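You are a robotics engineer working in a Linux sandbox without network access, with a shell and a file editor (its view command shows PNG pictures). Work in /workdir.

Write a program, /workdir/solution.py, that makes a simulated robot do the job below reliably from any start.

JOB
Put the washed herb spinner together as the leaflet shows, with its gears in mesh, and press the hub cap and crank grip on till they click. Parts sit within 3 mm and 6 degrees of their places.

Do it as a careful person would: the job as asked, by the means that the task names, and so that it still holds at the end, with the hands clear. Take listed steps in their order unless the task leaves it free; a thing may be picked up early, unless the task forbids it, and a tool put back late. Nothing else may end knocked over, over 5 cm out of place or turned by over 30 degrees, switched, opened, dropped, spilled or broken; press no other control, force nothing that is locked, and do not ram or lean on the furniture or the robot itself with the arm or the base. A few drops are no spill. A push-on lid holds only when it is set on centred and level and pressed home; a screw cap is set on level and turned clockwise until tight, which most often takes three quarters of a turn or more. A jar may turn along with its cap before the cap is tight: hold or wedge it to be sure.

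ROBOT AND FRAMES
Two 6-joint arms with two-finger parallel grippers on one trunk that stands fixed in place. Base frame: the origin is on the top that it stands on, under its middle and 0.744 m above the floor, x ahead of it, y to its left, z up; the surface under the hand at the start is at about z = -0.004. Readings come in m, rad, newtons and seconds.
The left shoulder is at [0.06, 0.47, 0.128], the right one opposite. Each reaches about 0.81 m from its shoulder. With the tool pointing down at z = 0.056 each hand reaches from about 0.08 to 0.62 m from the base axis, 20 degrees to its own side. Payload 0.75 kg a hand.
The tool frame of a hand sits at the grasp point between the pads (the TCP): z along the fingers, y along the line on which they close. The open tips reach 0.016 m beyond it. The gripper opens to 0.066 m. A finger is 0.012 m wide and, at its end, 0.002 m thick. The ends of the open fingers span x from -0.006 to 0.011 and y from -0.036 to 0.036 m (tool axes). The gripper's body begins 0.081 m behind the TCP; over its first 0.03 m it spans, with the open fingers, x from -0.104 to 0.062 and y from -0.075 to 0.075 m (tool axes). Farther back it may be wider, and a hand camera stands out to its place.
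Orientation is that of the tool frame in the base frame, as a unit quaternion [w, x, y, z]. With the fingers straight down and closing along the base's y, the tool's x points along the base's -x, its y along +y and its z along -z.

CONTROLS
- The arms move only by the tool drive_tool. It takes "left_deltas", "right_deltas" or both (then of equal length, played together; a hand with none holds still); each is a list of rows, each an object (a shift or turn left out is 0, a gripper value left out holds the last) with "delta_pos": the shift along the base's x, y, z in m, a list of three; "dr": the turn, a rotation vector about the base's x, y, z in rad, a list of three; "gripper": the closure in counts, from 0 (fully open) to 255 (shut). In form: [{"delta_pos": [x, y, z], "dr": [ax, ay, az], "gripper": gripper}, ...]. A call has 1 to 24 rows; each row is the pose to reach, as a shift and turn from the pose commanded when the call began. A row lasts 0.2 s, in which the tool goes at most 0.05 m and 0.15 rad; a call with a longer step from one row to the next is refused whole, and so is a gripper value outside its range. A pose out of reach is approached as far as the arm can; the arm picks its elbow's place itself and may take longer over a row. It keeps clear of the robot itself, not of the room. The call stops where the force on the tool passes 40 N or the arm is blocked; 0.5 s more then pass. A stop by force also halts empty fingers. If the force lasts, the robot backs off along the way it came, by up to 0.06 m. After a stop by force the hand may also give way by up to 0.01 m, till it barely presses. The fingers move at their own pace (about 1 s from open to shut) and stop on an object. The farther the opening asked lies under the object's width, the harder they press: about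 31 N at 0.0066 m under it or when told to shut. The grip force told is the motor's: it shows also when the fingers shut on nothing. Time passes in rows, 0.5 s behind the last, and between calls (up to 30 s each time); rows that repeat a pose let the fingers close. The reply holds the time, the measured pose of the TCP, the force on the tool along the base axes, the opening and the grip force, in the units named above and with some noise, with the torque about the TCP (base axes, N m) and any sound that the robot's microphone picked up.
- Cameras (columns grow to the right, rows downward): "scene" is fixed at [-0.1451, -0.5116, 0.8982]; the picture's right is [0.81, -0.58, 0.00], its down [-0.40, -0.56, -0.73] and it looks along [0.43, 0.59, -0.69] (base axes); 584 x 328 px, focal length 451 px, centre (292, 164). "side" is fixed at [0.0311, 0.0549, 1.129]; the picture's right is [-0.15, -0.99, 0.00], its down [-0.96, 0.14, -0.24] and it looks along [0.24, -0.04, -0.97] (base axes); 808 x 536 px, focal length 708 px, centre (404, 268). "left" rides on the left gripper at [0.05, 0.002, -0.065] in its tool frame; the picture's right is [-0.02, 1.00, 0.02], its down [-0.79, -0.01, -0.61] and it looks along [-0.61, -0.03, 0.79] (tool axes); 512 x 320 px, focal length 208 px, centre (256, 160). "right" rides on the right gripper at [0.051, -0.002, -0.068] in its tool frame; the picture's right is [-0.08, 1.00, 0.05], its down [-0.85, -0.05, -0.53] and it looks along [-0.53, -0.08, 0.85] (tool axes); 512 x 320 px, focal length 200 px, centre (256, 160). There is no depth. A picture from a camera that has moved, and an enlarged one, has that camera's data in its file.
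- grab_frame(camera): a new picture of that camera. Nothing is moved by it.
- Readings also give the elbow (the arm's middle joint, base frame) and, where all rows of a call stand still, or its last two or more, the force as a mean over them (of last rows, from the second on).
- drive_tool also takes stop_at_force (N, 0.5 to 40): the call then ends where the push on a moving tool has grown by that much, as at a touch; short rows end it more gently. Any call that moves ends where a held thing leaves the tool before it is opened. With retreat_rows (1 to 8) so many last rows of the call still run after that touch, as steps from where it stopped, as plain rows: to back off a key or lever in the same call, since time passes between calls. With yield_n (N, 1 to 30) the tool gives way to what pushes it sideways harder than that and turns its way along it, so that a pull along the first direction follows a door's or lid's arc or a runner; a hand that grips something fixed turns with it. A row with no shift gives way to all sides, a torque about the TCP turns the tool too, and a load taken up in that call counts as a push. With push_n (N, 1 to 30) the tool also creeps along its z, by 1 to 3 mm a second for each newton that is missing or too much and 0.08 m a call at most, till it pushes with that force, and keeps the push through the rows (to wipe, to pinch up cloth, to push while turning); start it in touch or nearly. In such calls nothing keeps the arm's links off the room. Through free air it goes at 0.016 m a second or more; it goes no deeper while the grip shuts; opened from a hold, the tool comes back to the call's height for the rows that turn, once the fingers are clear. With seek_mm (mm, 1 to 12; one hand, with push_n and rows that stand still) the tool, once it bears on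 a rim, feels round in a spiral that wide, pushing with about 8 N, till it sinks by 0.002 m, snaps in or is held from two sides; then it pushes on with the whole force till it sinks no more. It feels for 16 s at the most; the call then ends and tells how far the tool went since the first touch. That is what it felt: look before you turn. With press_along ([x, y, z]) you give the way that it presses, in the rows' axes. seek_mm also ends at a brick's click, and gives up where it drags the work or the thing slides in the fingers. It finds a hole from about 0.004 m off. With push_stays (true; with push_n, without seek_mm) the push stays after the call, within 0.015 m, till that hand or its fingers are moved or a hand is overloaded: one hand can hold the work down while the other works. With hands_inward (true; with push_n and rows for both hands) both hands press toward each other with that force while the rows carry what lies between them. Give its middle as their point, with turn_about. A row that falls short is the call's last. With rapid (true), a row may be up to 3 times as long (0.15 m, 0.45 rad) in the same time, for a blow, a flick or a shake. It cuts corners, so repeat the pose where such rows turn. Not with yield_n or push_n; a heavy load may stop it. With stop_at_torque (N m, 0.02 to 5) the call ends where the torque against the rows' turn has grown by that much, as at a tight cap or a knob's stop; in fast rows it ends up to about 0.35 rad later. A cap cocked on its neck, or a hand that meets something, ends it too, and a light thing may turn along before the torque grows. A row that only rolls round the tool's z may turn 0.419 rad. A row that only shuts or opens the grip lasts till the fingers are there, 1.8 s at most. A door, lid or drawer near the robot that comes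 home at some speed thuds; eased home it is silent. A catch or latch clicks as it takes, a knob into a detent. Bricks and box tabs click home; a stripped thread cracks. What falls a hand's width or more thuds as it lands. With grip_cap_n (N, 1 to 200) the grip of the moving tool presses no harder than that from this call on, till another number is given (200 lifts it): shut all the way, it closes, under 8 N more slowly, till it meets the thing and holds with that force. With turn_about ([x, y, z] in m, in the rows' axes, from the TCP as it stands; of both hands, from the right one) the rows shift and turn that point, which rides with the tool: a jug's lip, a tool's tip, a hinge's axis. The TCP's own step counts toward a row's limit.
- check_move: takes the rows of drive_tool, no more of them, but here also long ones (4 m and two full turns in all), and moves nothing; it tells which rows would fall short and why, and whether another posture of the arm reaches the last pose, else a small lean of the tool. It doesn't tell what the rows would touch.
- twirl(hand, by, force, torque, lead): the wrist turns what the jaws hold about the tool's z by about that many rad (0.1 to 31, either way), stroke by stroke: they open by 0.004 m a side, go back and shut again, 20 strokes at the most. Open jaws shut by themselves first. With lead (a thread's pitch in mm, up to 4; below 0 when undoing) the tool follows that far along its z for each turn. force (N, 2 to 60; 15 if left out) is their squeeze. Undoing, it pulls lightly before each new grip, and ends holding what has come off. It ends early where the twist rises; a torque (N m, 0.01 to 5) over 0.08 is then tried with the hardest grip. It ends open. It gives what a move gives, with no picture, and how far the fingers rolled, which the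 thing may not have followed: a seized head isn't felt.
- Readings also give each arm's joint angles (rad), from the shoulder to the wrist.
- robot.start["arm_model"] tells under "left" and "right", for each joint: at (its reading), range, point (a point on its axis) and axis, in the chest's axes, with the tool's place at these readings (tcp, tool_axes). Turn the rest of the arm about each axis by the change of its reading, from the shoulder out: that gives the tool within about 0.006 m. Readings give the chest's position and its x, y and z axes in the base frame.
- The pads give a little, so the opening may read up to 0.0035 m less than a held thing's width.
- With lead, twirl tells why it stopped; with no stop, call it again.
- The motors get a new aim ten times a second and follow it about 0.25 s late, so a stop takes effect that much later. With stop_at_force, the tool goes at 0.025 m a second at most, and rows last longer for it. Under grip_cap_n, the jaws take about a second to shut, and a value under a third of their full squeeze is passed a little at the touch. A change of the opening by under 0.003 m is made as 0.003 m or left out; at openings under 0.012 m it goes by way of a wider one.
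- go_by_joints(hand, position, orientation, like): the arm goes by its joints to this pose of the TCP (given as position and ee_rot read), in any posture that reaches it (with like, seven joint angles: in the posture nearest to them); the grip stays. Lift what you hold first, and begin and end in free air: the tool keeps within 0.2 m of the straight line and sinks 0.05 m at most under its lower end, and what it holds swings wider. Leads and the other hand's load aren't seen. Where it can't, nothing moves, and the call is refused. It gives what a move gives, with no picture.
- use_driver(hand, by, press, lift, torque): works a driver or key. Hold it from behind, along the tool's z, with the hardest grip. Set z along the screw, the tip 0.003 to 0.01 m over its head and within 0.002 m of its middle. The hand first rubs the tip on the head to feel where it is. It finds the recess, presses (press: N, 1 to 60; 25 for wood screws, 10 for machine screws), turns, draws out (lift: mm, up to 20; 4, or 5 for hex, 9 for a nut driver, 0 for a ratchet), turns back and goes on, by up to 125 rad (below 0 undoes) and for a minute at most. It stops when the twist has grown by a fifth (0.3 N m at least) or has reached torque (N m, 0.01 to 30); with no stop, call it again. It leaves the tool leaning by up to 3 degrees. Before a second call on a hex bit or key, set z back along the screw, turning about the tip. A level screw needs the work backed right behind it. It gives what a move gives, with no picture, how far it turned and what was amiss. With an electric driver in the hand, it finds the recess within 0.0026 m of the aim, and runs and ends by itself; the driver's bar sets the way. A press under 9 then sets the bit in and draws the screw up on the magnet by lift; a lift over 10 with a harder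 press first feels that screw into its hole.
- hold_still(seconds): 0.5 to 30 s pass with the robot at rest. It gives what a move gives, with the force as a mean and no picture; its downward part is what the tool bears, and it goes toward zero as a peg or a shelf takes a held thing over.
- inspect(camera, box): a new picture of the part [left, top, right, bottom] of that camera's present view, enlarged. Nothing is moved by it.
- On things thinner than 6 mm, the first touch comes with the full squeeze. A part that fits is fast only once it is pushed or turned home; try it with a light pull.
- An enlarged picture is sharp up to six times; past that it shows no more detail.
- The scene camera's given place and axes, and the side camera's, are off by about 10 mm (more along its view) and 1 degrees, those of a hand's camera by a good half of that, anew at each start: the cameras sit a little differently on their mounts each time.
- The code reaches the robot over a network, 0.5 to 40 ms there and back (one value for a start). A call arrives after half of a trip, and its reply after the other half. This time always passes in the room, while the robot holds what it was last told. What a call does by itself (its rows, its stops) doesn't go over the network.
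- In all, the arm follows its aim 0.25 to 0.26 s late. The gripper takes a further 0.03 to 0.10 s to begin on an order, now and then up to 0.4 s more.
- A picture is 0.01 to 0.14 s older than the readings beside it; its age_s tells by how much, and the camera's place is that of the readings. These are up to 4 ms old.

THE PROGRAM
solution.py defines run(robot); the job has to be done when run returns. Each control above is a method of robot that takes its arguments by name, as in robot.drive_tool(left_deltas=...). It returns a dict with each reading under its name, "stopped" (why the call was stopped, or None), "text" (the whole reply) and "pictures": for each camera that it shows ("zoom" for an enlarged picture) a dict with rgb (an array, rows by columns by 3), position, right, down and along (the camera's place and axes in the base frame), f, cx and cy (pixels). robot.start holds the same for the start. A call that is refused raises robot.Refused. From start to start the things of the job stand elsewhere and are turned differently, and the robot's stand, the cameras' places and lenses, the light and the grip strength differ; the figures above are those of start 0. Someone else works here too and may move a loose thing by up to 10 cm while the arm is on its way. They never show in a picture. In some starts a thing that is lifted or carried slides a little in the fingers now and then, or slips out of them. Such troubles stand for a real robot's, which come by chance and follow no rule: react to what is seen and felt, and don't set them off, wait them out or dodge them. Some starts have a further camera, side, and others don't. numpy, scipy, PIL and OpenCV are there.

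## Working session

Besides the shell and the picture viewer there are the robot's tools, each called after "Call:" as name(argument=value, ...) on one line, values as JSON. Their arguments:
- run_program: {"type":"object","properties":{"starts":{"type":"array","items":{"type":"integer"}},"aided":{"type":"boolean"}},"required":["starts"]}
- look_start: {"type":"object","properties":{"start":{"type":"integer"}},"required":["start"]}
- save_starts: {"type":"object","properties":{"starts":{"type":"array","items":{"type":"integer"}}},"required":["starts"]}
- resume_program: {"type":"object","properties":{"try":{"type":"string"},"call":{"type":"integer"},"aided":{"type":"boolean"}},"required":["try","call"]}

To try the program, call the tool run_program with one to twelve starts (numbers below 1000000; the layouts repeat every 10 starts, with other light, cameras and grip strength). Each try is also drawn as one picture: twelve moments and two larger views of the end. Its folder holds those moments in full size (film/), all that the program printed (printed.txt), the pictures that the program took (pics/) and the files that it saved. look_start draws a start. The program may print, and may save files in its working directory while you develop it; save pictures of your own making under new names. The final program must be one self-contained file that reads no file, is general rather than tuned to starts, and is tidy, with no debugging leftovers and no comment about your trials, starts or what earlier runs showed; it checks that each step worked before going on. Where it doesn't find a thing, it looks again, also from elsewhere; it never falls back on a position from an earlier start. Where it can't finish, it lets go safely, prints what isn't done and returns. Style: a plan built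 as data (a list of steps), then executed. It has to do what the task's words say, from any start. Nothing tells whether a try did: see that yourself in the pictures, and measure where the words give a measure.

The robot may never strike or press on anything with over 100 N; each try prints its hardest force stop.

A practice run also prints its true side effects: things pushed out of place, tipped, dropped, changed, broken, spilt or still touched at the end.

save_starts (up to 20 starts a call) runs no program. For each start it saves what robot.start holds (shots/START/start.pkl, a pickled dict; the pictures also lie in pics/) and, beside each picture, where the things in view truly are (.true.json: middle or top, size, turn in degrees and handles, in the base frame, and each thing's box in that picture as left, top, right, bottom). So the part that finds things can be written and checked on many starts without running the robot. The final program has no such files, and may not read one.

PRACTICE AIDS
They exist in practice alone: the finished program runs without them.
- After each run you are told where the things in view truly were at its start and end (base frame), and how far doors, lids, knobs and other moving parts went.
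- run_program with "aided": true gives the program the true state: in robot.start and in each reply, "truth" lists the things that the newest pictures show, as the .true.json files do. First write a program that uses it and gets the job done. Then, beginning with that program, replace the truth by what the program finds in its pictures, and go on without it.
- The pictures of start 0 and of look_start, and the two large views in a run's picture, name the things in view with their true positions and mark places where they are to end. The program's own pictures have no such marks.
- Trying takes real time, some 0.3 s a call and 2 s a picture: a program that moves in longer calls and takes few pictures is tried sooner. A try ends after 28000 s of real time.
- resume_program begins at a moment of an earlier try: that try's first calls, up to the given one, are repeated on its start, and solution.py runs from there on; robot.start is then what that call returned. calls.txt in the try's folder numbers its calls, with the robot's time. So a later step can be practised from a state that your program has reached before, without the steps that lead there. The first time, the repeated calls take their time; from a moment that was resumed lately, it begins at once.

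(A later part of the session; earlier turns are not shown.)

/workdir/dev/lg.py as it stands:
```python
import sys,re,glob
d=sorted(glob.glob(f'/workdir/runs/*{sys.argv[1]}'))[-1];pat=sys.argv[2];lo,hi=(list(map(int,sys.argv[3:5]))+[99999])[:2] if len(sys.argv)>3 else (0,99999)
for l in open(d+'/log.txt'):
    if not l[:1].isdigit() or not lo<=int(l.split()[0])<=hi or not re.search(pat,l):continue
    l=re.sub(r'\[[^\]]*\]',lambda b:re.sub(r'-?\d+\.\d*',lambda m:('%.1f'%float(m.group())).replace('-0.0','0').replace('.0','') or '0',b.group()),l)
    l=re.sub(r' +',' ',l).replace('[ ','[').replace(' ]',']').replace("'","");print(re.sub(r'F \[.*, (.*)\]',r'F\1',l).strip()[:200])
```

```bash
cd /workdir && cat src/70_job*
```

```text
# ---------------------------------------------------------------- the plan

def onto_hexagon(part, shaft, _):
    """The turn that brings the pinion's bore in line with the shaft."""
    return wrap(shaft.yaw - part.yaw, 60 * DEG)


def in_mesh(teeth):
    """The rule for the turn that brings a gear's teeth in step with the pinion's, across a pin at a given bearing."""
    def turn(part, pinion, pin):
        return wrap(pin - (pinion.yaw - pin) * PINION_TEETH / teeth - part.yaw, 2 * np.pi / teeth)
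    return turn


@dataclass(frozen=True)
class Place:
    """Sets a part on its seat. Lengths are in mm."""
    part: str
    kind: Kind
    base: str  # the seated part by which its place is found
    seat: tuple  # where its foot ends, in the frame of the base
    gates: tuple  # (height over the seat, tolerance) of each place at which it has to thread in
    mate: str = None  # the part to which its turn is matched,
    phase: object = None  # and the rule for that
    drop: float = 0.0  # how far over its seat it may be let go


@dataclass(frozen=True)
class Press:
    """Presses a part on, from where it rests loosely, until it clicks."""
    part: str


PLAN = [
    Place("basket", BASKET, "bowl", (0, 0, 9.2), ((75, 2.5), (12, 1.5)), drop=5.5),
    Place("drive plate", PLATE, "bowl", (0, 0, 65.3), ((19, 2.5), (6, 0.8))),
    Place("lid", LID, "drive plate", (0, 0, 8.6), ((40, 1.2), (21, 1.0), (9, 0.7)), drop=1.2),
    Place("pinion", PINION, "lid", (0, 0, 12), ((34.5, 0.8), (17, 0.5)), "drive plate", onto_hexagon),
    *(Place(f"idler {i + 1}", IDLER, "lid", tuple(polar(PIN_CIRCLE, i * 120 * DEG, 12)), ((17.5, 0.7), (13.5, 0.5)),
            "pinion", in_mesh(IDLER_TEETH)) for i in range(3)),
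    Place("crank wheel", WHEEL, "lid", (0, 0, 11.1), ((15, 0.7),), "pinion", in_mesh(RING_TEETH)),
    Place("hub cap", CAP, "crank wheel", (0, 0, 26.4), ((8, 0.6),)),
    Press("hub cap"),
    Place("crank grip", GRIP, "crank wheel", (CRANK_ARM, 0, 28.2), ((16, 0.6),)),
    Press("crank grip"),
]


# ---------------------------------------------------------------- carrying it out

class Fitting:
    """Leads a held part onto its seat, measuring both after every move."""

    def __init__(self, job, step):
        self.job, self.step, self.arm, self.scene = job, step, job.fitter, job.scene
        self.part, self.base, self.mate = (job.scene.parts.get(name) for name in (step.part, step.base, step.mate))
        self.misses = 0

    def seat(self, height=0.0):
        return apply(self.base.pose, np.array(self.step.seat) * self.scene.unit + UP * height)

    @property
    def offset(self):
        """Where the part's foot is from its seat, in the axes of the base."""
        return (self.part.place - self.seat()) @ self.base.pose[:3, :3]

    @property
    def tilt(self):
        return swing(self.part.pose[:3, 2], self.base.pose[:3, 2])

    @property
    def turn(self):
        if self.mate is None:
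            return 0.0
        return self.step.phase(self.part, self.mate, self.base.yaw + bearing(self.step.seat))

    @property
    def far(self):
        return norm(self.offset[:2]) > 70 * MM

    def reached(self, height):
        return self.offset[2] < height + 1.8 * MM

    def tool(self, height):
        """The pose of the hand in which the part is in line with its seat, this high over it."""
        axes = rot(self.base.pose[:3, 2] * self.turn) @ rot(self.tilt) @ self.part.pose[:3, :3]
        return pose(axes, self.seat(height)) @ inv(self.part.hand)

    def look(self):
        view = self.arm.look(self.scene.scale)
        self.scene.locate_held(view, self.arm)
        fit = self.scene.follow(view, self.base, 3 * MM)
        self.misses = 0 if fit.score > Scene.LEAST_SCORE else self.misses + (fit.count > 0)
        if self.misses > 3:
            raise Setback(f"the {self.base.name} is no longer where it was")
        note(" ERR", self.part.name, self.offset / MM, "tilt", self.tilt[:2] / DEG, "turn", self.turn / DEG, "up", self.arm.held_up / MM)  #dbg

    def lookouts(self, tool, turns):
        """Poses on three sides of this one from which the camera sees the base past the held part, best first.

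        With turns, those are preferred that also show how base and mate are turned.
        """
        def worth(there):
            total = -0.6 * norm(there[:3, 3] - tool[:3, 3]) / MM
            if (there @ self.part.hand)[0, 3] + self.part.kind.radius * MM > self.scene.back + 30 * MM:
                return -np.inf
            for target in filter(None, (self.base, turns and self.mate)):
                view = self.arm.view_from(there, self.scene.scale)
                view.screen(self.part.kind.shape, there @ self.part.hand, 1.2 * self.scene.unit)
                for other in self.scene.stack:
                    if other is not target:
                        view.screen(other.kind.shape, other.pose)
                tags = view.outline(target.kind.shape, target.pose)[2]
                marks = np.sum(~np.isin(tags, ROUND))
                if target is self.base and len(tags) < (100 if turns else 70):
                    return -np.inf
                total += min(len(tags) - marks, 200) * (1 if turns else 0.25)
                total += min(marks, 70) * (3 if target is self.base else 6) * turns
            return total

        sides = [[self.arm.chain.within_reach(shifted(tool, polar(radius * MM, (side + angle) * DEG)))
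                  for radius in (25, 50, 85, 120, 160, 200) for angle in (0, 30, 60, 90)] for side in (0, 120, 240)]
        best = sorted((max(poses, key=worth) for poses in sides), key=worth, reverse=True)
        note("LOOKOUTS", [(round(norm(b[:3, 3] - tool[:3, 3]) / MM), float(worth(b)).__round__(0)) for b in best])  #dbg
        return [there for there in best if np.isfinite(worth(there))]

    def sight(self, lookout):
        """Measures base and mate from a lookout. Tells whether they were seen, with the turns that matter."""
        self.job.travel(self.arm, lookout, self.part)
        view, former = self.arm.look(self.scene.scale), self.base.pose
        self.scene.locate_held(view, self.arm)
        fit = self.scene.follow(view, self.base, 15 * MM)
        seen = fit.sure and (fit.marked or not any(self.step.seat[:2]))
        note(" PEEK", self.offset / MM, seen)  #dbg
        if seen and self.mate is not None:
            fit = self.scene.measure(view, self.mate, 2 * MM, tilt=0.1 * DEG, depth=0.1 * MM, turned=True)
            seen = fit.marked and fit.score > Scene.SURE_SCORE
            self.mate.pose = fit.pose if seen else self.mate.pose
        # Far from the seat the arm's own errors are other ones, so a small shift that is seen from there is no real one.
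        if self.far and norm((self.base.place - former[:3, 3])[:2]) < 8 * MM:
            self.scene.put(self.base, former @ pose(rot_z(self.base.yaw - bearing(former[:3, 0]))))
        return seen

    def approach(self):
        """Brings the part over its seat, by way of a place from which that can be seen, if there is one."""
        height = self.scene.stack_top - self.seat()[2] + 20 * MM
        tool, cost = self.job.planner.delivery(self.arm, self.part, self.seat(height))
        if np.isinf(cost):
            raise Setback(f"the seat of the {self.part.name} is out of reach")
        lookouts = self.lookouts(tool, turns=True)
        if not lookouts:
            self.sight(tool)
        elif not any(self.sight(lookout) for lookout in lookouts):
            raise Setback(f"the seat of the {self.part.name} can't be made out")
        if self.far and self.mate is not None and self.part.kind.large:
            for lookout in self.lookouts(self.tool(height), turns=False)[:1]:
                self.arm.move(lookout, speed=0.08)
                self.look()
        self.arm.move(self.tool(height), self.tool((self.step.gates[0][0] + 13) * MM), speed=0.08)
        self.look()

    def align(self, height, tolerance):
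        """Centres, levels and turns the part this high over its seat."""
        for count in range(16):
            miss = self.seat(height) - self.part.place
            patience = 1 + count / 8
            aside, upward = norm(self.offset[:2]), abs(miss[2])
            if aside > 7 * MM and self.offset[2] < (self.step.gates[0][0] - 8) * MM:
                raise Setback(f"the {self.part.name} has missed its way in")
            crooked = abs(self.turn) > (0.7 if self.part.kind.large else 1.5) * DEG * patience
            if aside > 3.5 * MM or upward > 5 * MM or norm(self.tilt) > 1.7 * DEG * patience:
                self.arm.move(self.tool(height + min(1.5 * MM + norm(miss) / 10, 6 * MM)), speed=0.05)
            elif aside > tolerance * patience or upward > 2 * MM or crooked:
                gain = 0.7 if aside < 1.5 * MM else 1.0
                self.arm.trim(self.part.place, miss * (gain, gain, upward > 1.2 * MM), self.turn)
            else:
                return
            self.look()
        raise Setback(f"the {self.part.name} does not come in line with its seat")

    def sink(self, height):
        """Lowers the part to this height, or until it bears on something."""
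        for count in range(16):
            left = self.offset[2] - height
            if left < 0.6 * MM or self.arm.held_up > 4 * MM and count:
                break
            shift = -self.base.pose[:3, 2] * np.clip(left, 2.5 * MM, (7 if count == 0 or height < 5 * MM else 14) * MM)
            if count == 0:
                self.arm.trim(self.part.place, shift)
            else:
                level = np.clip(self.tilt, -DEG, DEG) * (self.arm.held_up < 2 * MM)
                change = nudged(self.part.pose, np.r_[shift, level]) @ inv(self.part.pose)
                self.arm.move(change @ self.arm.goal, speed=0.025, touching=True)
            self.look()
            if height > 0 and self.reached(height):
                break

    def wriggle(self):
        """Circles and twists the part a little, under the light push with which it came to a halt."""
        goal, pivot = self.arm.goal, pose(None, self.part.place)
        twist = (3 if self.part.kind.large else 9) * DEG
        path = [pivot @ pose(rot_z(twist * np.sin(angle / 2)), polar(2.2 * MM, angle)) @ inv(pivot) @ goal
                for angle in np.arange(12) * np.pi / 3]
        note("WRIGGLE")  #dbg
        self.arm.move(*path, goal, speed=0.1, touching=True)
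        self.look()

    def lower(self):
        """Threads the part through each gate in turn, down to its seat or until it jams."""
        stops = [(height + 2.5) * self.scene.unit for height, _ in self.step.gates] + [self.step.drop * MM]
        for (_, tolerance), start, stop in zip(self.step.gates, stops, stops[1:]):
            self.align(start, tolerance * MM)
            self.sink(stop)
            if not self.reached(stop):
                snap(self.part.place, 0.05)  #dbg
                self.wriggle()
                self.sink(stop)
            if not self.reached(stop):
                return

    def run(self):
        for allowance in (0, 2, 2):
            self.approach()
            try:
                self.lower()
            except Stop:
                self.look()
            if self.reached((self.step.drop + allowance) * MM):
                break
            self.arm.relax()
        else:
            raise Setback(f"the {self.part.name} does not go down onto its seat")
        self.job.release(self.arm, self.part, self.part.kind.hold.gap * MM)

    def check(self):
        """Looks from above where on the stack the part is, and whether that is its seat."""
        scene, part = self.scene, self.part
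        top = scene.columns(scene.others())[:, 2].max()
        post = (*self.seat()[:2], max(top + 35 * MM, 0.155 if part.pose is not None else 0.2))
        self.arm.travel(pose(facing(self.arm.heading(self.seat())), post), post[2])
        view = self.arm.look(scene.scale)
        lost = part.pose is None
        if lost:
            spots = [spot for spot in view.spots(part.kind, self.seat(4 * MM)[2]) if norm(spot - self.seat()) < 0.1]
            fit = max((scene.identify(view, part.kind, spot, 15 * MM, 8 * DEG, 8 * MM) for spot in [self.seat(), *spots]),
                      key=lambda fit: fit.score)
            part.pose = fit.pose if fit.score > Scene.SURE_SCORE else None
            self.job.require(part)
        if not scene.follow(view, self.base, 10 * MM).sure:
            raise Setback(f"the {self.base.name} is not where it should be")
        if not lost:
            part.pose = pose(rot(self.tilt) @ part.pose[:3, :3], self.seat())
        scene.locate(view, part, 4 * MM, tilt=3 * DEG)
        note("CHECK", self.part.name, self.offset / MM, "tilt", self.tilt[:2] / DEG); note_truth(self.part.kind)  #dbg
        part.seated = (norm(self.offset[:2]) < 2.8 * MM and -5 * MM < self.offset[2] < 2 * MM
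                       and norm(self.tilt) < (1.8 if part.kind.large else 5) * DEG)


class Job:
    ATTEMPTS = 5

    def __init__(self, robot, plan):
        self.plan = plan
        self.fitter, self.helper = Arm(robot, "left"), Arm(robot, "right")
        self.scene = Scene({plan[0].base: BOWL, **{step.part: step.kind for step in plan if isinstance(step, Place)}})
        self.planner = Planner(self.scene)

    def park(self, arm):
        arm.travel(pose(facing(0), arm.chain.shoulder + (0.22, 0, 0.14)), 0.19)

    def travel(self, arm, tool, part=None):
        """Takes a hand, with the part that it holds, to a pose by a way that clears everything on the table."""
        arm.travel(tool, self.planner.safe_height(arm, tool, part))

    def find_bowl(self):
        """Finds the bowl, and by it the size of the parts, the height of the table and the fitting arm's errors."""
        bowl = self.scene.parts["bowl"]
        bowl.pose = self.scene.survey(self.fitter, [bowl], self.scene.table, tilt=4 * DEG, depth=8 * MM).get(bowl)
        self.require(bowl)
        self.scene.calibrate(self.fitter, bowl, known=False)

    def find_lost(self):
        lost = [part for part in self.scene.parts.values() if part.pose is None]
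        for part, found in self.scene.survey(self.fitter, lost, self.scene.table).items():
            part.pose = found

    def find_parts(self):
        self.find_lost()
        self.require(*self.scene.parts.values())
        self.scene.stake_out()

    def find_stack(self):
        """Finds the stack again, by the topmost large part that lies on it."""
        scene = self.scene
        pile = [part for part in scene.others() if part.seated or part.hand is None and part.place[2] > scene.table + 0.04]
        for top in [part for part in pile if part.kind.large][-1:]:
            for found in scene.survey(self.fitter, [top], top.place[2], tilt=0.3 * DEG, depth=0.3 * MM).values():
                shift = (found[:3, 3] - top.place) * (1, 1, 0)
                for part in pile:
                    part.pose = shifted(part.pose, shift)

    def calibrate_helper(self):
        wheel = self.scene.parts["crank wheel"]
        self.require(wheel)
        self.park(self.fitter)
        self.scene.calibrate(self.helper, wheel, known=True)
        self.park(self.helper)

    def bring_bowl(self):
        """Moves the empty bowl nearer, if it stands too far off for the hand to work upright over it."""
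        bowl = self.scene.parts["bowl"]
        self.require(bowl)
        if len(self.scene.stack) < 2 and norm((bowl.place - self.fitter.chain.shoulder)[:2]) > 0.515:
            bowl.seated = False
            self.pick(bowl, self.planner.grasp(bowl, [self.fitter], 30, lean_cost=3.0))
            self.set_down(self.fitter)
        bowl.seated = True

    @staticmethod
    def require(*parts):
        for part in parts:
            if part.pose is None:
                raise Setback(f"the {part.name} is nowhere to be seen")

    def home_in(self, arm, part, goal, **options):
        """Looks at a part and trims the hand's place, till it is at the goal that goes with the part's pose."""
        for count in range(4):
            self.scene.locate(arm.look(self.scene.scale), part, 4 * MM, **options)
            miss = goal()[:3, 3] - arm.tool[:3, 3]
            if norm(miss) < 1.3 * MM or count == 3:
                return
            arm.trim(arm.tool[:3, 3], miss)

    def pick(self, part, grasp):
        if np.isinf(grasp.cost):
            raise Setback(f"the {part.name} can't be got at")
        arm, scene, planned = grasp.arm, self.scene, part.place.copy()
        note("PICK", part.name, arm.side, grasp.heading / DEG, grasp.lean / DEG, grasp.side, grasp.cost, planned / MM)  #dbg
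        hold = part.hold
        part.failed.append(grasp)
        arm.grip(hold.opening * MM)
        self.travel(arm, shifted(grasp.tool(part, scene.unit), UP * 25 * MM) @ pose(None, -UP * 40 * MM))
        scene.locate(arm.look(scene.scale), part, 20 * MM, turned=True)
        if norm(part.place - planned) > 18 * MM:
            raise Setback(f"the {part.name} has been moved")
        for height, speed in ((25, 0.08), (9, 0.04)):
            arm.move(shifted(grasp.tool(part, scene.unit), UP * height * MM), speed=speed)
            scene.locate(arm.look(scene.scale), part, 5 * MM)
        arm.move(shifted(grasp.tool(part, scene.unit), UP * MM), speed=0.025)
        self.home_in(arm, part, lambda: grasp.tool(part, scene.unit))
        arm.grip(0)
        note("  grip", arm.opening / MM, hold.width * scene.scale)  #dbg
        if not max(Arm.EMPTY, hold.width * scene.unit - 5 * MM) < arm.opening < (hold.width + 4) * MM:
            raise Setback(f"the fingers missed the {part.name}")
        part.failed.clear()
        arm.load, arm.clicks, part.hand = part, 0, inv(arm.tool) @ part.pose
        scene.locate_held(arm.look(scene.scale), arm, tilt=4 * DEG)
        arm.move(shifted(arm.tool, UP * 35 * MM), speed=0.06)
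        scene.locate_held(arm.look(scene.scale), arm, tilt=4 * DEG)

    def release(self, arm, part, gap):
        arm.relax()
        arm.grip(arm.opening + gap)
        arm.unload()
        arm.move(shifted(arm.tool, UP * 28 * MM), speed=0.04)

    def set_down(self, arm):
        """Stands the held part, if there is one, on a free spot of the table."""
        part = arm.load
        if part is None:
            return
        tool = self.planner.free_spot(arm, part, self.fitter)
        note("SET DOWN", part.name, tool[:3, 3] / MM, heading_of(tool) / DEG)  #dbg
        goal = tool @ part.hand
        self.travel(arm, shifted(tool, UP * 25 * MM), part)
        with suppress(Setback):
            self.scene.locate_held(arm.look(self.scene.scale), arm)
        tool = pose(levelled(part.pose, goal[:3, 2])[:3, :3], goal[:3, 3]) @ inv(part.hand)
        arm.move(shifted(tool, UP * 4 * MM), speed=0.05)
        for _ in range(6):
            arm.trim(part.place, -UP * 3 * MM, touching=True)
            if arm.held_up > 3.5 * MM:
                break
        self.release(arm, part, 12 * MM)
        if norm(goal[:2, 2]) > DEG:
            part.pose = None
        else:
            self.scene.locate(arm.look(self.scene.scale), part, 6 * MM)

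    def shift(self, part, grasp):
        """Takes a part to a free spot, with whichever arm the grasp is for."""
        if grasp.arm is self.helper:
            self.park(self.fitter)
        self.pick(part, grasp)
        self.set_down(grasp.arm)
        if grasp.arm is self.helper:
            self.park(self.helper)

    def stand_up(self, part):
        """Rights a part that has toppled: it is taken with the hand leaning one way, and let go leaning the other."""
        for _ in range(4):
            self.require(part)
            if not part.toppled:
                return
            self.shift(part, self.planner.grasp(part, [self.fitter, self.helper], 40, lean_cost=8.0))
            self.withdraw(self.fitter)
            self.find_lost()
        raise Setback(f"the {part.name} does not stay upright")

    def fetch(self, part):
        """Gets a part into the fitting hand; by way of a handier spot, where it can't be taken as it lies."""
        self.stand_up(part)
        grasp = self.planner.grasp(part, [self.fitter], part.kind.lean, lean_cost=3.0)
        if grasp.cost > 5 + 3 * part.kind.large:
            detour = self.planner.grasp(part, [self.fitter, self.helper], 40, lean_cost=1.0)
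            if detour.cost < grasp.cost - 2:
                self.shift(part, detour)
                grasp = self.planner.grasp(part, [self.fitter], part.kind.lean, lean_cost=3.0)
        self.pick(part, grasp)

    def place(self, step):
        self.bring_bowl()
        fitting = Fitting(self, step)
        if fitting.part.pose is None or norm(fitting.offset) < 10 * MM:
            fitting.check()
        if not fitting.part.seated:
            self.fetch(fitting.part)
            fitting.run()
            fitting.check()
        if not fitting.part.seated:
            raise Setback(f"the {step.part} is not seated")

    def press(self, step):
        """Sets the shut fingertips on the top of a part, and pushes harder and harder until it clicks."""
        arm, scene, part = self.fitter, self.scene, self.scene.parts[step.part]
        axes = facing(arm.heading(part.place))

        def over_top(height):
            return pose(axes, part.place + UP * (part.kind.height * scene.unit + height) - axes @ TIP)

        if not arm.clicks:
            self.travel(arm, over_top(20 * MM))
            scene.locate(arm.look(scene.scale), part, 5 * MM, tilt=0.1 * DEG)
            arm.grip(4 * MM)
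            arm.move(over_top(3 * MM), speed=0.03)
            self.home_in(arm, part, lambda: over_top(3 * MM), tilt=0.1 * DEG)
            arm.trim(apply(arm.tool, TIP), -UP * 7 * MM, touching=True)
            pushed = 0
            with suppress(Stop):
                while not arm.clicks and pushed < 48 and arm.held_up > 0.4 * MM * (pushed - 6):
                    arm.bear_down(3)
                    pushed += 3
                arm.bear_down(-pushed)
            self.withdraw(arm)
        if not arm.clicks:
            raise Setback(f"the {part.name} did not click")

    def withdraw(self, arm):
        """Takes a hand straight up from the work. It keeps a loose load, and lets go of anything else."""
        arm.bend_elbow()
        arm.relax()
        if arm.load is not None and arm.opening < Arm.EMPTY:
            arm.load.pose = None
            arm.unload()
        if arm.load is None:
            arm.grip(arm.opening + 8 * MM)
        if arm.tool[2, 3] < 0.19:
            arm.move(shifted(arm.tool, UP * (0.2 - arm.tool[2, 3])), speed=0.08)
        if arm.load is None:
            arm.grip(Arm.FULL_OPENING)

    def clear_hands(self):
        self.withdraw(self.helper)
        self.withdraw(self.fitter)
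        self.set_down(self.helper)
        self.park(self.helper)

    def take_stock(self):
        """Looks how things lie now, and leaves both hands empty."""
        self.clear_hands()
        if self.fitter.load is not None:
            with suppress(Setback):
                self.find_stack()
            self.set_down(self.fitter)
            self.withdraw(self.fitter)
        if self.scene.back:
            self.find_stack()
            self.find_lost()

    def attempt(self, task, *arguments):
        """Does a task. After a setback it takes stock and begins the task again."""
        for count in range(self.ATTEMPTS):
            try:
                if count:
                    self.take_stock()
                return task(*arguments)
            except MISHAPS as setback:
                note("SETBACK", setback); snap(self.fitter.tool[:3, 3] - UP * 0.04, 0.15)  #dbg
                reason = setback
        raise reason

    def finish(self):
        """Sets down what the hands still hold, and takes them clear of the work."""
        for arm in (self.helper, self.fitter):
            for action in (self.withdraw, self.set_down, self.withdraw, self.park):
                with suppress(*MISHAPS):
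                    action(arm)

    def run(self):
        steps, actions = list(self.plan), {Place: self.place, Press: self.press}
        try:
            for task in (self.clear_hands, self.find_bowl, self.find_parts, self.calibrate_helper):
                self.attempt(task)
            while steps:
                self.attempt(actions[type(steps[0])], steps[0])
                steps.pop(0)
            note("ALL DONE")  #dbg
        except MISHAPS as setback:
            print("Not done:", ", ".join(f"{type(step).__name__.lower()} {step.part}" for step in steps), "-", setback)
        self.finish()


def run(robot):
    Job(robot, PLAN).run()
```

```bash
cd /workdir && cat src/50_scene.py src/60_plan.py
```

```text
# ---------------------------------------------------------------- what lies where

@dataclass(eq=False)
class Part:
    name: str
    kind: Kind
    pose: np.ndarray = None  # of the middle of its foot, or None while it isn't found
    hand: np.ndarray = None  # its pose in the tool frame, while it is held
    seated: bool = False
    failed: list = field(default_factory=list)  # the grasps with which it could not be taken

    @property
    def place(self):
        return self.pose[:3, 3]

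    @property
    def axis(self):
        return self.pose[:3, 2]

    @property
    def yaw(self):
        return bearing(self.pose[:3, 0])

    @property
    def toppled(self):
        return bool(self.kind.rests) and self.axis[2] < 0.5

    @property
    def hold(self):
        return self.kind.rescue if self.toppled else self.kind.hold


class Scene:
    """The poses of the parts, their common size, and the height of the table."""
    LOOKOUTS = ((0.35, 0.29), (0.35, 0.42), (0.35, 0.55), (0.35, 0.16), (0.32, 0.07), (0.24, 0.08),
                (0.42, 0.19), (0.25, 0.27), (0.44, 0.35), (0.28, 0.48), (0.44, 0.50), (0.36, 0.64))
    CALIBRATION_POSTS = (0.0, 0.0, 0.24), (-0.01, 0.06, 0.165), (-0.01, -0.06, 0.165), (0.01, 0.0, 0.125)
    LEAST_SCORE, SURE_SCORE, LEAST_MARK = 0.3, 0.45, 0.27

    def __init__(self, kinds):
        self.parts = {name: Part(name, kind) for name, kind in kinds.items()}
        self.scale, self.table = 1.0, 0.0
        self.back, self.right, self.left = 0.0, 0.0, 0.0

    @property
    def unit(self):
        """The length of a nominal millimetre."""
        return self.scale * MM

    def others(self, part=None):
        return [other for other in self.parts.values() if other is not part and other.pose is not None]

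    @property
    def stack(self):
        """The seated parts, from the bottom up."""
        return [part for part in self.others() if part.seated]

    @property
    def stack_top(self):
        return self.columns(self.stack)[:, 2].max()

    def columns(self, parts):
        """Upright cylinders that cover these parts: x, y, top and radius of each."""
        columns = [np.zeros((0, 4))]
        for part in parts:
            discs = np.array(part.kind.shape.discs) * self.unit
            tops = apply(part.pose, discs[:, :3]) + UP * discs[:, 3:] * norm(part.pose[:2, 2])
            columns.append(np.c_[tops, discs[:, 3]])
        return np.vstack(columns)

    def stake_out(self):
        """Takes the ground on which the parts lie as the job's own. What lies beyond is somebody else's."""
        x, y, _, radius = self.columns(self.others()).T
        self.back, self.right, self.left = (x + radius).max(), (y - radius).min() + 0.02, (y + radius).max()

    def laid(self, kind, axes, spot):
        """The pose of a part that is turned this way and lies with its middle over a spot."""
        axis = axes[:, 2]
        return pose(axes, spot + (UP * kind.sole(axis) - axis * (1, 1, 0) * kind.height / 2) * self.unit)

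    def match(self, view, kind, guess, doubt, tilt, depth=4 * MM, turned=False):
        """The best fit of a kind of part within doubt of a guess."""
        shape, starts = kind.shape, [guess]
        view.zoom(view.outline(shape, guess)[0], doubt + 3 * MM)
        if doubt > 8 * MM:
            starts.append(view.search(shape, guess, doubt, 2.5 * depth, ROUND))
        starts.append(view.search(shape, starts[-1], 5 * MM, depth, ROUND))
        reach = (5 if kind.large else 2) * MM
        fits = [view.fit(shape, start, (4 * MM, 4 * MM, depth), tilt, only=ROUND, reach=reach) for start in starts]
        best = max(fits, key=lambda fit: fit.score * np.sqrt(fit.count))
        if kind.mark and best.score > self.LEAST_SCORE / 2:
            if turned or view.shows(shape, best.pose, kind.mark):
                start = view.spin(shape, best.pose, kind.mark, loyalty=0.12 * (kind.large and not turned))
                marked = view.fit(shape, start, (MM, MM, min(depth, MM)), tilt, 2 * DEG, reach=1.1 * MM)
                best.marked, best.scores = marked.scores.get(kind.mark.tag, 0) > self.LEAST_MARK, marked.scores
                if best.marked or turned:
                    best.pose = marked.pose
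        return best

    def identify(self, view, kind, spot, doubt, tilt, depth):
        """The best fit of a kind of part on a spot: upright or, on the job's own ground, as it may lie after a fall."""
        best = self.match(view, kind, pose(None, spot), doubt, tilt, depth, turned=True)
        if spot[0] < self.back and self.right < spot[1] < self.left - 0.02 and best.score < 0.66:
            for rest in kind.rests:
                for heading in range(0, 360 if rest < 180 else 1, 30):
                    guess = self.laid(kind, rot_z(heading * DEG) @ rot((0, rest * DEG, 0)), spot)
                    guess = view.search(kind.shape, guess, 8 * MM, depth, ROUND)
                    fit = view.fit(kind.shape, guess, 3 * MM, 8 * DEG if rest < 180 else tilt, only=ROUND, reach=3 * MM)
                    best = fit if fit.score > max(best.score, 0.5) and fit.count > 60 else best
        return best

    def screen(self, view, part):
        """Lets the parts around this one hide what they cover in a view."""
        view.screens = view.screens[:1]
        for other in self.others(part):
            if norm(other.place - part.place) < 0.2:
                view.screen(other.kind.shape, other.pose)

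    def put(self, part, new):
        """Gives a part a new pose. The seated parts move as one."""
        change = new @ inv(part.pose)
        for other in self.others():
            if other is part or other.seated and part.seated:
                other.pose = change @ other.pose

    def measure(self, view, part, doubt, tilt=2 * DEG, **options):
        """The fit of a part in this view, near where it was. A seated part is known to keep its height and tilt."""
        self.screen(view, part)
        fit = self.match(view, part.kind, part.pose, doubt, tilt, **options)
        note_fit(view, part, fit)  #dbg
        if fit.score < self.SURE_SCORE:
            wider = self.match(view, part.kind, part.pose, doubt + 15 * MM, tilt if part.seated else 4 * tilt, **options)
            note_fit(view, part, wider)  #dbg
            fit = wider if wider.score > fit.score + 0.08 and wider.count > 0.7 * fit.count else fit
        return fit

    def locate(self, view, part, doubt, **options):
        """Takes a part's pose from this view. A loose part that isn't there counts as lost."""
        fit = self.measure(view, part, doubt, **options)
        if fit.score < self.LEAST_SCORE:
            if not part.seated and part.hand is None:
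                part.pose = None
            raise Setback(f"the {part.name} is not where it should be")
        self.put(part, fit.pose)
        return fit

    def locate_held(self, view, arm, **options):
        self.locate(view, arm.load, 2 * MM, **options)
        arm.load.hand = inv(arm.tool) @ arm.load.pose

    def follow(self, view, part, doubt):
        """Keeps track of a seated part, by as much of it as shows."""
        self.screen(view, part)
        shape = part.kind.shape
        points = view.outline(shape, part.pose, ROUND)[0]
        if len(points) < 20:
            return Fit(part.pose)
        if len(points) > 55 and norm(points[:, :2].std(0)) > 28 * MM:
            fit = self.measure(view, part, doubt, tilt=0.1 * DEG, depth=0.8 * MM)
        else:
            view.zoom(points, max(doubt, 7 * MM))
            for spread, reach in ((0.3 * MM, 2.5 * MM), (2 * MM, 7 * MM)):
                fit = view.fit(shape, part.pose, (spread, spread, spread / 2), 0.02 * DEG, reach=reach)
                if fit.score > self.SURE_SCORE:
                    break
            if fit.score < self.SURE_SCORE and len(points) > 70 and doubt > 7 * MM:
                start = view.search(shape, part.pose, doubt, MM)
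                fit = max(fit, view.fit(shape, start, MM, 0.02 * DEG), key=lambda each: each.score)
            note_fit(view, part, fit)  #dbg
        fit.sure = fit.score > 0.4 and fit.count > 0.6 * len(points)
        if fit.sure:
            self.put(part, fit.pose)
        return fit

    def _overlaps(self, kind, place, other_kind, other_place):
        return norm((place - other_place)[:2]) < (kind.radius + other_kind.radius - 10) * self.unit

    def _sort_out(self, sightings, parts):
        """Gives each part the best sighting of its kind that overlaps no better one."""
        chosen = {}
        for kind, fit in sorted(sightings, key=lambda sighting: (not sighting[0].large, -sighting[1].score)):
            free = [part for part in parts if part.kind is kind and part not in chosen]
            if free and not any(self._overlaps(kind, fit.pose[:3, 3], part.kind, taken.pose[:3, 3])
                                for part, taken in chosen.items()):
                chosen[free[0]] = fit
        return chosen

    def survey(self, arm, parts, floor, tilt=1.5 * DEG, depth=1.5 * MM):
        """Seeks parts that stand at this height, from one lookout after another. Gives the poses of those found."""
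        known = [other for other in self.others() if not any(
            part.pose is not None and other.hand is None and self._overlaps(part.kind, part.place, other.kind, other.place)
            for part in parts)]
        axes = facing(0) if arm.load is None else rot_z(-heading_of(arm.tool)) @ arm.tool[:3, :3]
        sightings, chosen, sure = [], {}, []
        for lookout in self.LOOKOUTS:
            if len(sure) == len(parts):
                break
            arm.travel(pose(rot_z(-np.pi / 2) @ axes, (*lookout, 0.25)), 0.2)
            arm.calibrate()
            view = arm.look(self.scale)
            for other in known:
                view.screen(other.kind.shape, other.pose)
            for kind in sorted({part.kind for part in parts}, key=lambda kind: -kind.radius):
                for spot in view.spots(kind, floor):
                    taken = sure + [(part.kind, part.place) for part in known if part.hand is None]
                    if (norm((spot - view.camera[:3, 3])[:2]) > (0.3 if lookout[1] > 0.1 else 0.45)
                            or any(self._overlaps(kind, spot, *other) for other in taken)):
                        continue
                    view.pictures = view.pictures[:1]
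                    fit = self.identify(view, kind, spot, 10 * MM, tilt, depth)
                    note_spot(view, kind, 0.0, fit)  #dbg
                    if fit.score > self.LEAST_SCORE + 0.1 * (not kind.large):
                        sightings.append((kind, fit))
                        chosen = self._sort_out(sightings, parts)
                        sure = [(part.kind, each.pose[:3, 3]) for part, each in chosen.items()
                                if each.score > self.SURE_SCORE + 0.1 * (not part.kind.large)]
        return {part: levelled(fit.pose) if fit.pose[2, 2] > 0.5 else fit.pose for part, fit in chosen.items()}

    def calibrate(self, arm, part, known):
        """Finds an arm's joint offsets from views of a large part; unless that is known, also its place and size."""
        place, sights = part.place.copy(), []
        for post in self.CALIBRATION_POSTS:
            position = place + rot_z(arm.heading(place)) @ post
            arm.travel(pose(facing(arm.heading(position)), position), 0.16)
            arm.calibrate()
            view = arm.look(self.scale)
            self.locate(view, part, 35 * MM, tilt=4 * DEG)
            sights.append((arm.reading, inv(view.camera) @ part.pose))
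        slope = arm.chain.jacobian(arm.reading)[:3]

        def misfits(x):
            seen = np.array([arm.chain.forward(reading + x[:6] * DEG) @ arm.mount @ pose(local[:3, :3], local[:3, 3] * x[6])
                             for reading, local in sights])
            return np.c_[(seen[:, :3, 3] - x[7:]) / (0.55 * MM), seen[:, :2, 2] / (0.2 * DEG)].ravel()

        def residuals(x):
            return np.r_[misfits(x), x[:6] / (1, 0.5, 0.7, 3, 3, 3), slope @ x[:6] * DEG / (2 * MM),
                         known * (x[6] - 1) / 0.002, known * (x[7:] - place) / (1.5 * MM)]

        x = least_squares(residuals, np.r_[np.zeros(6), 1, place], x_scale="jac").x
        note("CALIB", arm.side, x[:6], self.scale * x[6] * 100, x[7:] / MM, np.abs(misfits(x)).max())  #dbg
        if np.abs(misfits(x)).max() > (10 if known else 6):
            raise Setback(f"the views of the {part.name} do not agree")
        arm.offsets, part.pose = x[:6] * DEG, pose(rot_z(part.yaw), x[7:])
        if not known:
            self.scale, self.table = self.scale * x[6], x[9]


# ---------------------------------------------------------------- choosing grasps

TIP = np.array([2.5, 0.0, 15.0]) * MM


def hand_hull(opening):
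    """Points on the fingers, camera, body and wrist of a hand, in the tool frame."""
    half, points = opening / MM / 2, []
    for rise in np.r_[0:96:8]:
        width = 1 + 0.45 * rise if rise < 52 else 43
        points += product((-2.4 - 0.37 * rise, 7.4 + 0.2 * rise), (-half - width, -half, half, half + width), [rise])
    points += product((40, 72), (-23, 0, 23), (66, 82))
    points += product(np.linspace(-104, 62, 9), np.linspace(-75, 75, 8), (96, 126))
    points += product((-42, 0, 42), (-42, 0, 42), (155, 185, 215))
    return (np.array(points) * (1, 1, -1)) * MM + UP * TIP[2]


@dataclass
class Grasp:
    """A way to take a part: the hand's heading and lean and, for a rim, the side of the part that it takes."""
    arm: Arm
    heading: float
    lean: float
    side: int
    cost: float = np.inf

    def tool(self, part, unit):
        hold, axes = part.hold, facing(self.heading, self.lean)
        if part.toppled:
            return pose(axes, apply(part.pose, UP * hold.height * unit) - axes @ (TIP - UP * 3.5 * MM))
        around = part.yaw if part.kind is WHEEL else self.heading + self.side * np.pi / 2
        spot = polar(hold.radius, around - part.yaw, hold.height + 5 * np.sin(self.lean))
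        return pose(axes, apply(part.pose, spot * unit) - axes @ TIP)

    def resembles(self, other):
        return self.arm is other.arm and self.lean == other.lean and abs(wrap(self.heading - other.heading)) < 20 * DEG


class Planner:
    """Rates poses of a hand by its reach and by the room around it."""
    HEADINGS = np.arange(-180, 180, 15) * DEG
    LEANS = 0, 15, 30, 40
    STRANGERS_HEIGHT = 0.135

    def __init__(self, scene):
        self.scene = scene

    def cost(self, arm, tool, hull, columns):
        stretch, bend, twist = arm.chain.posture(tool)
        if not (0.17 < stretch < Chain.MOST_STRETCH - 4 * MM and 0.3 < bend < Chain.MOST_BEND and abs(twist) < 2.6):
            return np.inf
        points = apply(tool, hull)
        aside = norm(points[:, None, :2] - columns[:, :2], axis=-1) - columns[:, 3]
        gap = np.maximum(aside, points[:, 2:] - columns[:, 2]).min(initial=1.0)
        if gap < MM:
            return np.inf
        scene = self.scene
        x, y, z = (points - UP * scene.table).T
        beyond = np.max([scene.right - y, y - scene.left, x - scene.back - 0.4 * z, 0.09 - np.hypot(x, y)], 0)
        trespass = (beyond.clip(0) * (self.STRANGERS_HEIGHT - z).clip(0)).max()
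        return (0.25 * abs(twist) + (max(0, stretch - 0.55) / 0.016) ** 2 + (max(0, 0.016 - gap) / 0.005) ** 2
                + trespass / 0.0015)

    def safe_height(self, arm, goal, part):
        """The height at which a hand and its load clear everything on the way to a pose, however they turn."""
        hull = hand_hull(arm.opening)
        if part is not None:
            foot = polar(part.kind.radius * self.scene.unit, np.arange(12) * np.pi / 6)
            hull = np.vstack([hull, apply(part.hand, foot)])
        points = np.vstack([hull @ tool[:3, :3].T for tool in (arm.tool, goal)])
        way = np.linspace(arm.tool[:2, 3], goal[:2, 3], 30)
        columns = self.scene.columns(self.scene.others(part))
        room = np.r_[norm(way[:, None] - columns[:, :2], axis=-1).min(0) - columns[:, 3],
                     min(way[:, 1].min() - self.scene.right, self.scene.left - way[:, 1].max())]
        tops = np.r_[columns[:, 2] + 18 * MM, self.scene.table + self.STRANGERS_HEIGHT]
        near = room < norm(points[:, :2], axis=1, keepdims=True) + 30 * MM
        return np.where(near, tops - points[:, 2:], 0).max()

    def grasp(self, part, arms, most_lean, lean_cost):
        """The best grasp of a part that these arms have."""
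        hull, columns = hand_hull(part.hold.opening * MM), self.scene.columns(self.scene.others(part))
        columns = columns[norm(columns[:, :2] - part.place[:2], axis=1) > columns[:, 3] + 2 * MM]
        headings, leans = self.HEADINGS, [lean * DEG for lean in self.LEANS if lean <= most_lean]
        if part.toppled:
            leans += [-lean for lean in leans[1:]]
            headings = bearing(part.axis) + np.array([0, np.pi]) if part.axis[2] > -0.95 else headings
        grasps = [Grasp(*way) for way in product(arms, headings, leans, (1, -1)[:1 + part.kind.large])]
        for grasp in grasps:
            tool = grasp.tool(part, self.scene.unit)
            grasp.cost = self.cost(grasp.arm, tool, hull, columns) + sum(map(grasp.resembles, part.failed))
            grasp.cost += lean_cost * norm(swing(tool[:3, 2], -part.axis))
            if part.kind is WHEEL:
                ahead = np.cos(grasp.heading - part.yaw)
                grasp.cost += 2 * ahead ** 2 if ahead > -0.3 else np.inf
        return min(grasps, key=lambda grasp: grasp.cost)

    def delivery(self, arm, part, spot):
        """The best pose of the hand in which its part stands on a spot, as upright as it can lean, and its cost."""
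        hull = hand_hull(arm.opening + 10 * MM)
        columns = self.scene.columns(self.scene.others(part))
        lean, most = np.arctan2(-part.hand[0, 2], -part.hand[2, 2]), self.LEANS[-1] * DEG
        held = pose(facing(0, np.clip(lean, -most, most))) @ part.hand
        axes = (levelled(held) if abs(lean) < most + 6 * DEG or part.kind.large else held)[:3, :3]
        tools = [self.scene.laid(part.kind, rot_z(turn) @ axes, spot) @ inv(part.hand) for turn in self.HEADINGS]
        costs = [self.cost(arm, tool, hull, columns)
                 + (max(0, norm((tool[:3, 3] - arm.chain.shoulder)[:2]) - 0.46) / 0.04) ** 2 * (arm.side == "left")
                 for tool in tools]
        return tools[np.argmin(costs)], min(costs)

    def free_spot(self, arm, part, fitter):
        """The pose in which a hand sets its part down on a free spot that is handy for the fitting arm."""
        spots = np.array(list(product(np.arange(0.16, 0.48, 0.02), np.arange(-0.04, 0.44, 0.02), [self.scene.table])))
        x, y, top, radius = self.scene.columns(self.scene.others(part)).T
        gaps = np.hypot(spots[:, :1] - x, spots[:, 1:2] - y) - radius - part.kind.radius * self.scene.unit
        crowding = ((0.03 + 0.6 * top - gaps).clip(0).max(1) / 0.02) ** 2
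        far = sum(((norm((spots - each.chain.shoulder)[:, :2], axis=1) - reach).clip(0) / 0.025) ** 2
                  for each, reach in ((fitter, 0.47), (arm, 0.56)))
        costs = np.where(gaps.min(1) > 5 * MM, crowding + far + norm(spots - part.place, axis=1), np.inf)
        choices = [(*self.delivery(arm, part, spots[i]), costs[i]) for i in np.argsort(costs)[:25]]
        tool, *costs = min(choices, key=lambda choice: choice[1] + choice[2])
        if np.isinf(sum(costs)):
            raise Setback(f"there is no room to set the {part.name} down")
        return tool
```

Call:
run_program(starts=[71,73,75,80], aided=true)

```text
start 71: the program ran to its end; ended at 599 s after 742 calls; force stops 0; side effects: none; picture: runs/031_start71/film.png
truly, at the start (base frame, m): spinner bowl middle [0.424, 0.183, 0.036], turned -88.0 degrees; spinner basket middle [0.486, 0.329, 0.026], turned -93.0 degrees; drive plate middle [0.259, 0.361, 0.023], turned -89.0 degrees; spinner lid middle [0.442, -0.026, 0.009], turned -67.0 degrees; pinion gear middle [0.239, 0.217, 0.005], turned -39.0 degrees; idler gear middle [0.301, 0.171, 0.005], turned -76.0 degrees; idler gear middle [0.378, -0.137, 0.005], turned -70.0 degrees; idler gear middle [0.328, -0.107, 0.005], turned -89.0 degrees; crank wheel middle [0.292, 0.002, 0.017], turned -125.0 degrees; hub cap middle [0.2, 0.08, 0.003], turned 124.0 degrees; crank grip middle [0.421, 0.446, 0.009], turned 71.0 degrees; filter base middle [0.387, -0.556, 0.02], turned -89.0 degrees; resin cartridge middle [0.375, -0.335, 0.042], turned -136.0 degrees; sediment cartridge middle [0.494, -0.339, 0.042], turned -140.0 degrees; carbon cartridge middle [0.286, -0.332, 0.042], turned -43.0 degrees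; seal ring middle [0.234, -0.462, 0.011], turned -109.0 degrees
truly, at the end (base frame, m): spinner bowl middle [0.424, 0.184, 0.036], turned -89.0 degrees; spinner basket middle [0.424, 0.184, 0.035], turned -105.0 degrees; drive plate middle [0.424, 0.183, 0.086], turned -105.0 degrees; spinner lid middle [0.424, 0.183, 0.081], turned -24.0 degrees; pinion gear middle [0.085, 0.279, 0.007], turned -90.0 degrees; idler gear middle [0.301, 0.171, 0.005], turned -76.0 degrees; idler gear middle [0.378, -0.137, 0.005], turned -70.0 degrees; idler gear middle [0.328, -0.107, 0.005], turned -89.0 degrees; crank wheel middle [0.292, 0.002, 0.017], turned -125.0 degrees; hub cap middle [0.139, 0.333, 0.002], turned -82.0 degrees; crank grip middle [0.421, 0.446, 0.009], turned 71.0 degrees; seal ring middle [0.234, -0.462, 0.011], turned -109.0 degrees; carbon cartridge middle [0.286, -0.332, 0.042], turned -43.0 degrees; seal ring middle [0.205, -0.547, 0.011], turned -109.0 degrees; resin cartridge middle [0.375, -0.335, 0.042], turned -136.0 degrees; seal rest middle [0.205, -0.547, 0.002], turned -109.0 degrees

start 73: the program ran to its end; ended at 337 s after 415 calls; force stops 0; side effects: none; picture: runs/031_start73/film.png
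truly, at the start (base frame, m): spinner bowl middle [0.367, 0.237, 0.038], turned -86.0 degrees; spinner basket middle [0.438, 0.434, 0.029], turned -74.0 degrees; drive plate middle [0.286, 0.413, 0.026], turned -70.0 degrees; spinner lid middle [0.455, 0.041, 0.012], turned -91.0 degrees; pinion gear middle [0.365, -0.064, 0.008], turned -120.0 degrees; idler gear middle [0.206, 0.243, 0.008], turned -44.0 degrees; idler gear middle [0.261, 0.194, 0.008], turned -91.0 degrees; idler gear middle [0.348, 0.533, 0.008], turned -116.0 degrees; crank wheel middle [0.318, 0.027, 0.02], turned -77.0 degrees; hub cap middle [0.218, -0.023, 0.006], turned 99.0 degrees; crank grip middle [0.214, 0.147, 0.013], turned 138.0 degrees; seal ring middle [0.301, -0.459, 0.015], turned -90.0 degrees; carbon cartridge middle [0.345, -0.331, 0.045], turned -83.0 degrees; filter base middle [0.483, -0.537, 0.022], turned -107.0 degrees; seal rest middle [0.3, -0.558, 0.006], turned -90.0 degrees; resin cartridge middle [0.418, -0.291, 0.045], turned -66.0 degrees
truly, at the end (base frame, m): spinner bowl middle [0.367, 0.236, 0.038], turned -85.0 degrees; spinner basket middle [0.367, 0.236, 0.038], turned -98.0 degrees; drive plate middle [0.366, 0.236, 0.088], turned -80.0 degrees; spinner lid middle [0.367, 0.236, 0.083], turned -152.0 degrees; pinion gear middle [0.078, 0.352, 0.011], turned -13.0 degrees; idler gear middle [0.206, 0.243, 0.008], turned -44.0 degrees; idler gear middle [0.261, 0.194, 0.008], turned -91.0 degrees; idler gear middle [0.348, 0.533, 0.008], turned -116.0 degrees; crank wheel middle [0.318, 0.027, 0.02], turned -77.0 degrees; hub cap middle [0.218, -0.023, 0.006], turned 99.0 degrees; crank grip middle [0.15, 0.346, 0.009], turned 112.0 degrees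; seal ring middle [0.301, -0.459, 0.015], turned -90.0 degrees; seal ring middle [0.3, -0.558, 0.015], turned -90.0 degrees; carbon cartridge middle [0.345, -0.331, 0.045], turned -83.0 degrees; seal rest middle [0.3, -0.558, 0.006], turned -90.0 degrees; seal ring middle [0.326, -0.625, 0.01], turned -85.0 degrees

start 75: the program ran to its end; ended at 286 s after 440 calls; force stops 0; side effects: sp idler1 is still touched; picture: runs/031_start75/film.png
truly, at the start (base frame, m): spinner bowl middle [0.388, 0.118, 0.032], turned -100.0 degrees; spinner basket middle [0.529, 0.311, 0.022], turned -99.0 degrees; drive plate middle [0.358, 0.325, 0.019], turned -75.0 degrees; spinner lid middle [0.477, -0.038, 0.005], turned -74.0 degrees; pinion gear middle [0.49, 0.4, 0.001], turned -95.0 degrees; idler gear middle [0.322, -0.096, 0.001], turned -98.0 degrees; idler gear middle [0.24, 0.145, 0.001], turned -96.0 degrees; idler gear middle [0.226, 0.078, 0.001], turned -133.0 degrees; crank wheel middle [0.25, -0.042, 0.013], turned -92.0 degrees; hub cap middle [0.234, 0.248, -0.002], turned 80.0 degrees; crank grip middle [0.158, -0.138, 0.005], turned 112.0 degrees; sediment cartridge middle [0.421, -0.381, 0.038], turned -59.0 degrees; resin cartridge middle [0.352, -0.379, 0.038], turned -83.0 degrees; carbon cartridge middle [0.272, -0.392, 0.038], turned -42.0 degrees; filter base middle [0.4, -0.58, 0.016], turned -119.0 degrees; filter housing middle [0.485, -0.303, 0.053], turned 122.0 degrees
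truly, at the end (base frame, m): spinner bowl middle [0.389, 0.119, 0.032], turned -100.0 degrees; spinner basket middle [0.39, 0.119, 0.031], turned -117.0 degrees; drive plate middle [0.389, 0.12, 0.082], turned -91.0 degrees; spinner lid middle [0.389, 0.12, 0.077], turned -71.0 degrees; pinion gear middle [0.49, 0.4, 0.001], turned -95.0 degrees; idler gear middle [0.322, -0.096, 0.001], turned -98.0 degrees; idler gear middle [0.078, 0.441, 0.183], turned 20.0 degrees; idler gear middle [0.226, 0.078, 0.001], turned -133.0 degrees; crank wheel middle [0.25, -0.042, 0.013], turned -92.0 degrees; hub cap middle [0.234, 0.248, -0.002], turned 80.0 degrees; crank grip middle [0.158, -0.138, 0.005], turned 112.0 degrees; carbon cartridge middle [0.272, -0.392, 0.038], turned -42.0 degrees; resin cartridge middle [0.352, -0.379, 0.038], turned -83.0 degrees; seal ring middle [0.213, -0.482, 0.007], turned -107.0 degrees; filter housing middle [0.189, -0.309, 0.053], turned 40.0 degrees; sediment cartridge middle [0.421, -0.381, 0.038], turned -59.0 degrees

start 80: the program ran to its end; ended at 296 s after 393 calls; force stops 0; side effects: none; picture: runs/031_start80/film.png
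truly, at the start (base frame, m): spinner bowl middle [0.38, 0.183, 0.036], turned -63.0 degrees; spinner basket middle [0.268, 0.36, 0.026], turned -121.0 degrees; drive plate middle [0.453, 0.37, 0.023], turned -97.0 degrees; spinner lid middle [0.459, -0.045, 0.009], turned -102.0 degrees; pinion gear middle [0.518, 0.448, 0.005], turned -72.0 degrees; idler gear middle [0.269, -0.138, 0.005], turned -94.0 degrees; idler gear middle [0.26, 0.169, 0.005], turned -111.0 degrees; idler gear middle [0.256, 0.121, 0.005], turned -63.0 degrees; crank wheel middle [0.322, -0.016, 0.017], turned -99.0 degrees; hub cap middle [0.225, 0.013, 0.003], turned 87.0 degrees; crank grip middle [0.173, 0.218, 0.009], turned 78.0 degrees; sediment cartridge middle [0.452, -0.395, 0.042], turned -106.0 degrees; resin cartridge middle [0.34, -0.371, 0.042], turned -116.0 degrees; filter base middle [0.369, -0.571, 0.019], turned -107.0 degrees; filter housing middle [0.486, -0.293, 0.056], turned 103.0 degrees; seal ring middle [0.226, -0.458, 0.012], turned -92.0 degrees
truly, at the end (base frame, m): spinner bowl middle [0.381, 0.18, 0.036], turned -63.0 degrees; spinner basket middle [0.381, 0.18, 0.035], turned -93.0 degrees; drive plate middle [0.381, 0.18, 0.086], turned -128.0 degrees; spinner lid middle [0.382, 0.18, 0.081], turned -89.0 degrees; pinion gear middle [0.518, 0.448, 0.005], turned -72.0 degrees; idler gear middle [0.269, -0.138, 0.005], turned -94.0 degrees; idler gear middle [0.083, 0.347, 0.004], turned -112.0 degrees; idler gear middle [0.256, 0.121, 0.005], turned -63.0 degrees; crank wheel middle [0.322, -0.016, 0.017], turned -99.0 degrees; hub cap middle [0.225, 0.013, 0.003], turned 87.0 degrees; crank grip middle [0.174, 0.219, 0.009], turned 77.0 degrees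; resin cartridge middle [0.34, -0.371, 0.042], turned -116.0 degrees; carbon cartridge middle [0.209, -0.366, 0.042], turned -140.0 degrees; seal ring middle [0.226, -0.458, 0.012], turned -92.0 degrees; seal ring middle [0.222, -0.545, 0.012], turned -92.0 degrees; seal rest middle [0.222, -0.545, 0.003], turned -92.0 degrees
```

```bash
cd /workdir; for s in 71 73 75 80; do echo == $s; python dev/lg.py 031_start$s 'DROPPED|STOOD|SETBACK|PICK|SET DOWN|PRELUDE' | cut -c1-150 | tail -n +4; done
```

```text
== 71
308 PICK pinion left -60.0 0.0 1 0.02 [240.2 217.7 -3.5]
384 DROPPED pinion 91.1
384 PICK pinion left -33.08 -40.0 1 7.27 [65.4 282.6 6]
393 SETBACK the pinion is not where it should be
455 PICK pinion left 147.24 40.0 1 7.74 [65.1 283.2 5.9]
465 SETBACK the pinion is not where it should be
510 PICK pinion left -33.23 -40.0 1 8.34 [65.5 282.3 6]
519 SETBACK the pinion is not where it should be
580 PICK pinion left -32.46 -30.0 1 8.54 [65.8 282.5 6.4]
585 SETBACK the pinion is not where it should be
629 PICK pinion left 146.63 40.0 1 8.82 [65.4 282.7 6]
660 SETBACK the fingers missed the pinion
661 NOT STOOD pinion the fingers missed the pinion
661 PICK hub cap left -75.0 0.0 1 0.02 [200.6 80.8 -2.6]
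701 DROPPED hub cap 0.0
701 PICK hub cap left -75.0 0.0 1 0.02 [137.2 249.6 -4.5]
728 PRELUDE the left arm stopped (out of reach)
== 73
290 PICK pinion right -90.0 15.0 1 2.17 [369.7 -66.7 -1.8]
312 SET DOWN pinion [219.6 57.8 27.4] 75.0
326 PICK pinion left -75.0 0.0 1 0.05 [214.8 62.5 0.7]
354 DROPPED pinion 0.0
354 PICK pinion left 60.0 0.0 1 4.42 [221.6 155.2 -2.1]
359 SETBACK the pinion has been moved
373 PICK pinion left -60.0 0.0 1 0.04 [214.3 142.8 15]
401 PRELUDE the left arm stopped (out of reach)
== 75
200 PICK drive plate left -30.0 0.0 1 0.02 [357.7 323 -6.7]
271 PICK lid left -60.0 30.0 -1 4.16 [473.1 -39.5 -7.4]
379 PICK idler 1 left -90.0 0.0 1 0.12 [238.7 144.5 -6.5]
407 DROPPED idler 1 0.0
407 PICK idler 1 left -60.0 0.0 1 0.01 [168.4 257.5 -7.4]
427 PRELUDE the left arm stopped (out of reach)
436 SET DOWN idler 1 [160.5 299.1 17.4] -60.0
== 80
119 SETBACK the basket has been moved
131 PICK basket left -75.0 0.0 -1 0.1 [250.8 307.5 -5.2]
199 PICK drive plate left -15.0 0.0 1 0.0 [457.4 371.5 -4.4]
264 PICK lid left -45.0 30.0 1 1.58 [462.6 -44.9 -2.3]
327 PICK idler 1 left 0.0 0.0 1 4.44 [264.8 169.9 -7.5]
355 DROPPED idler 1 0.0
355 PICK idler 1 left -150.0 0.0 1 0.62 [150.9 200.1 -6]
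379 PRELUDE the left arm stopped (out of reach)
```

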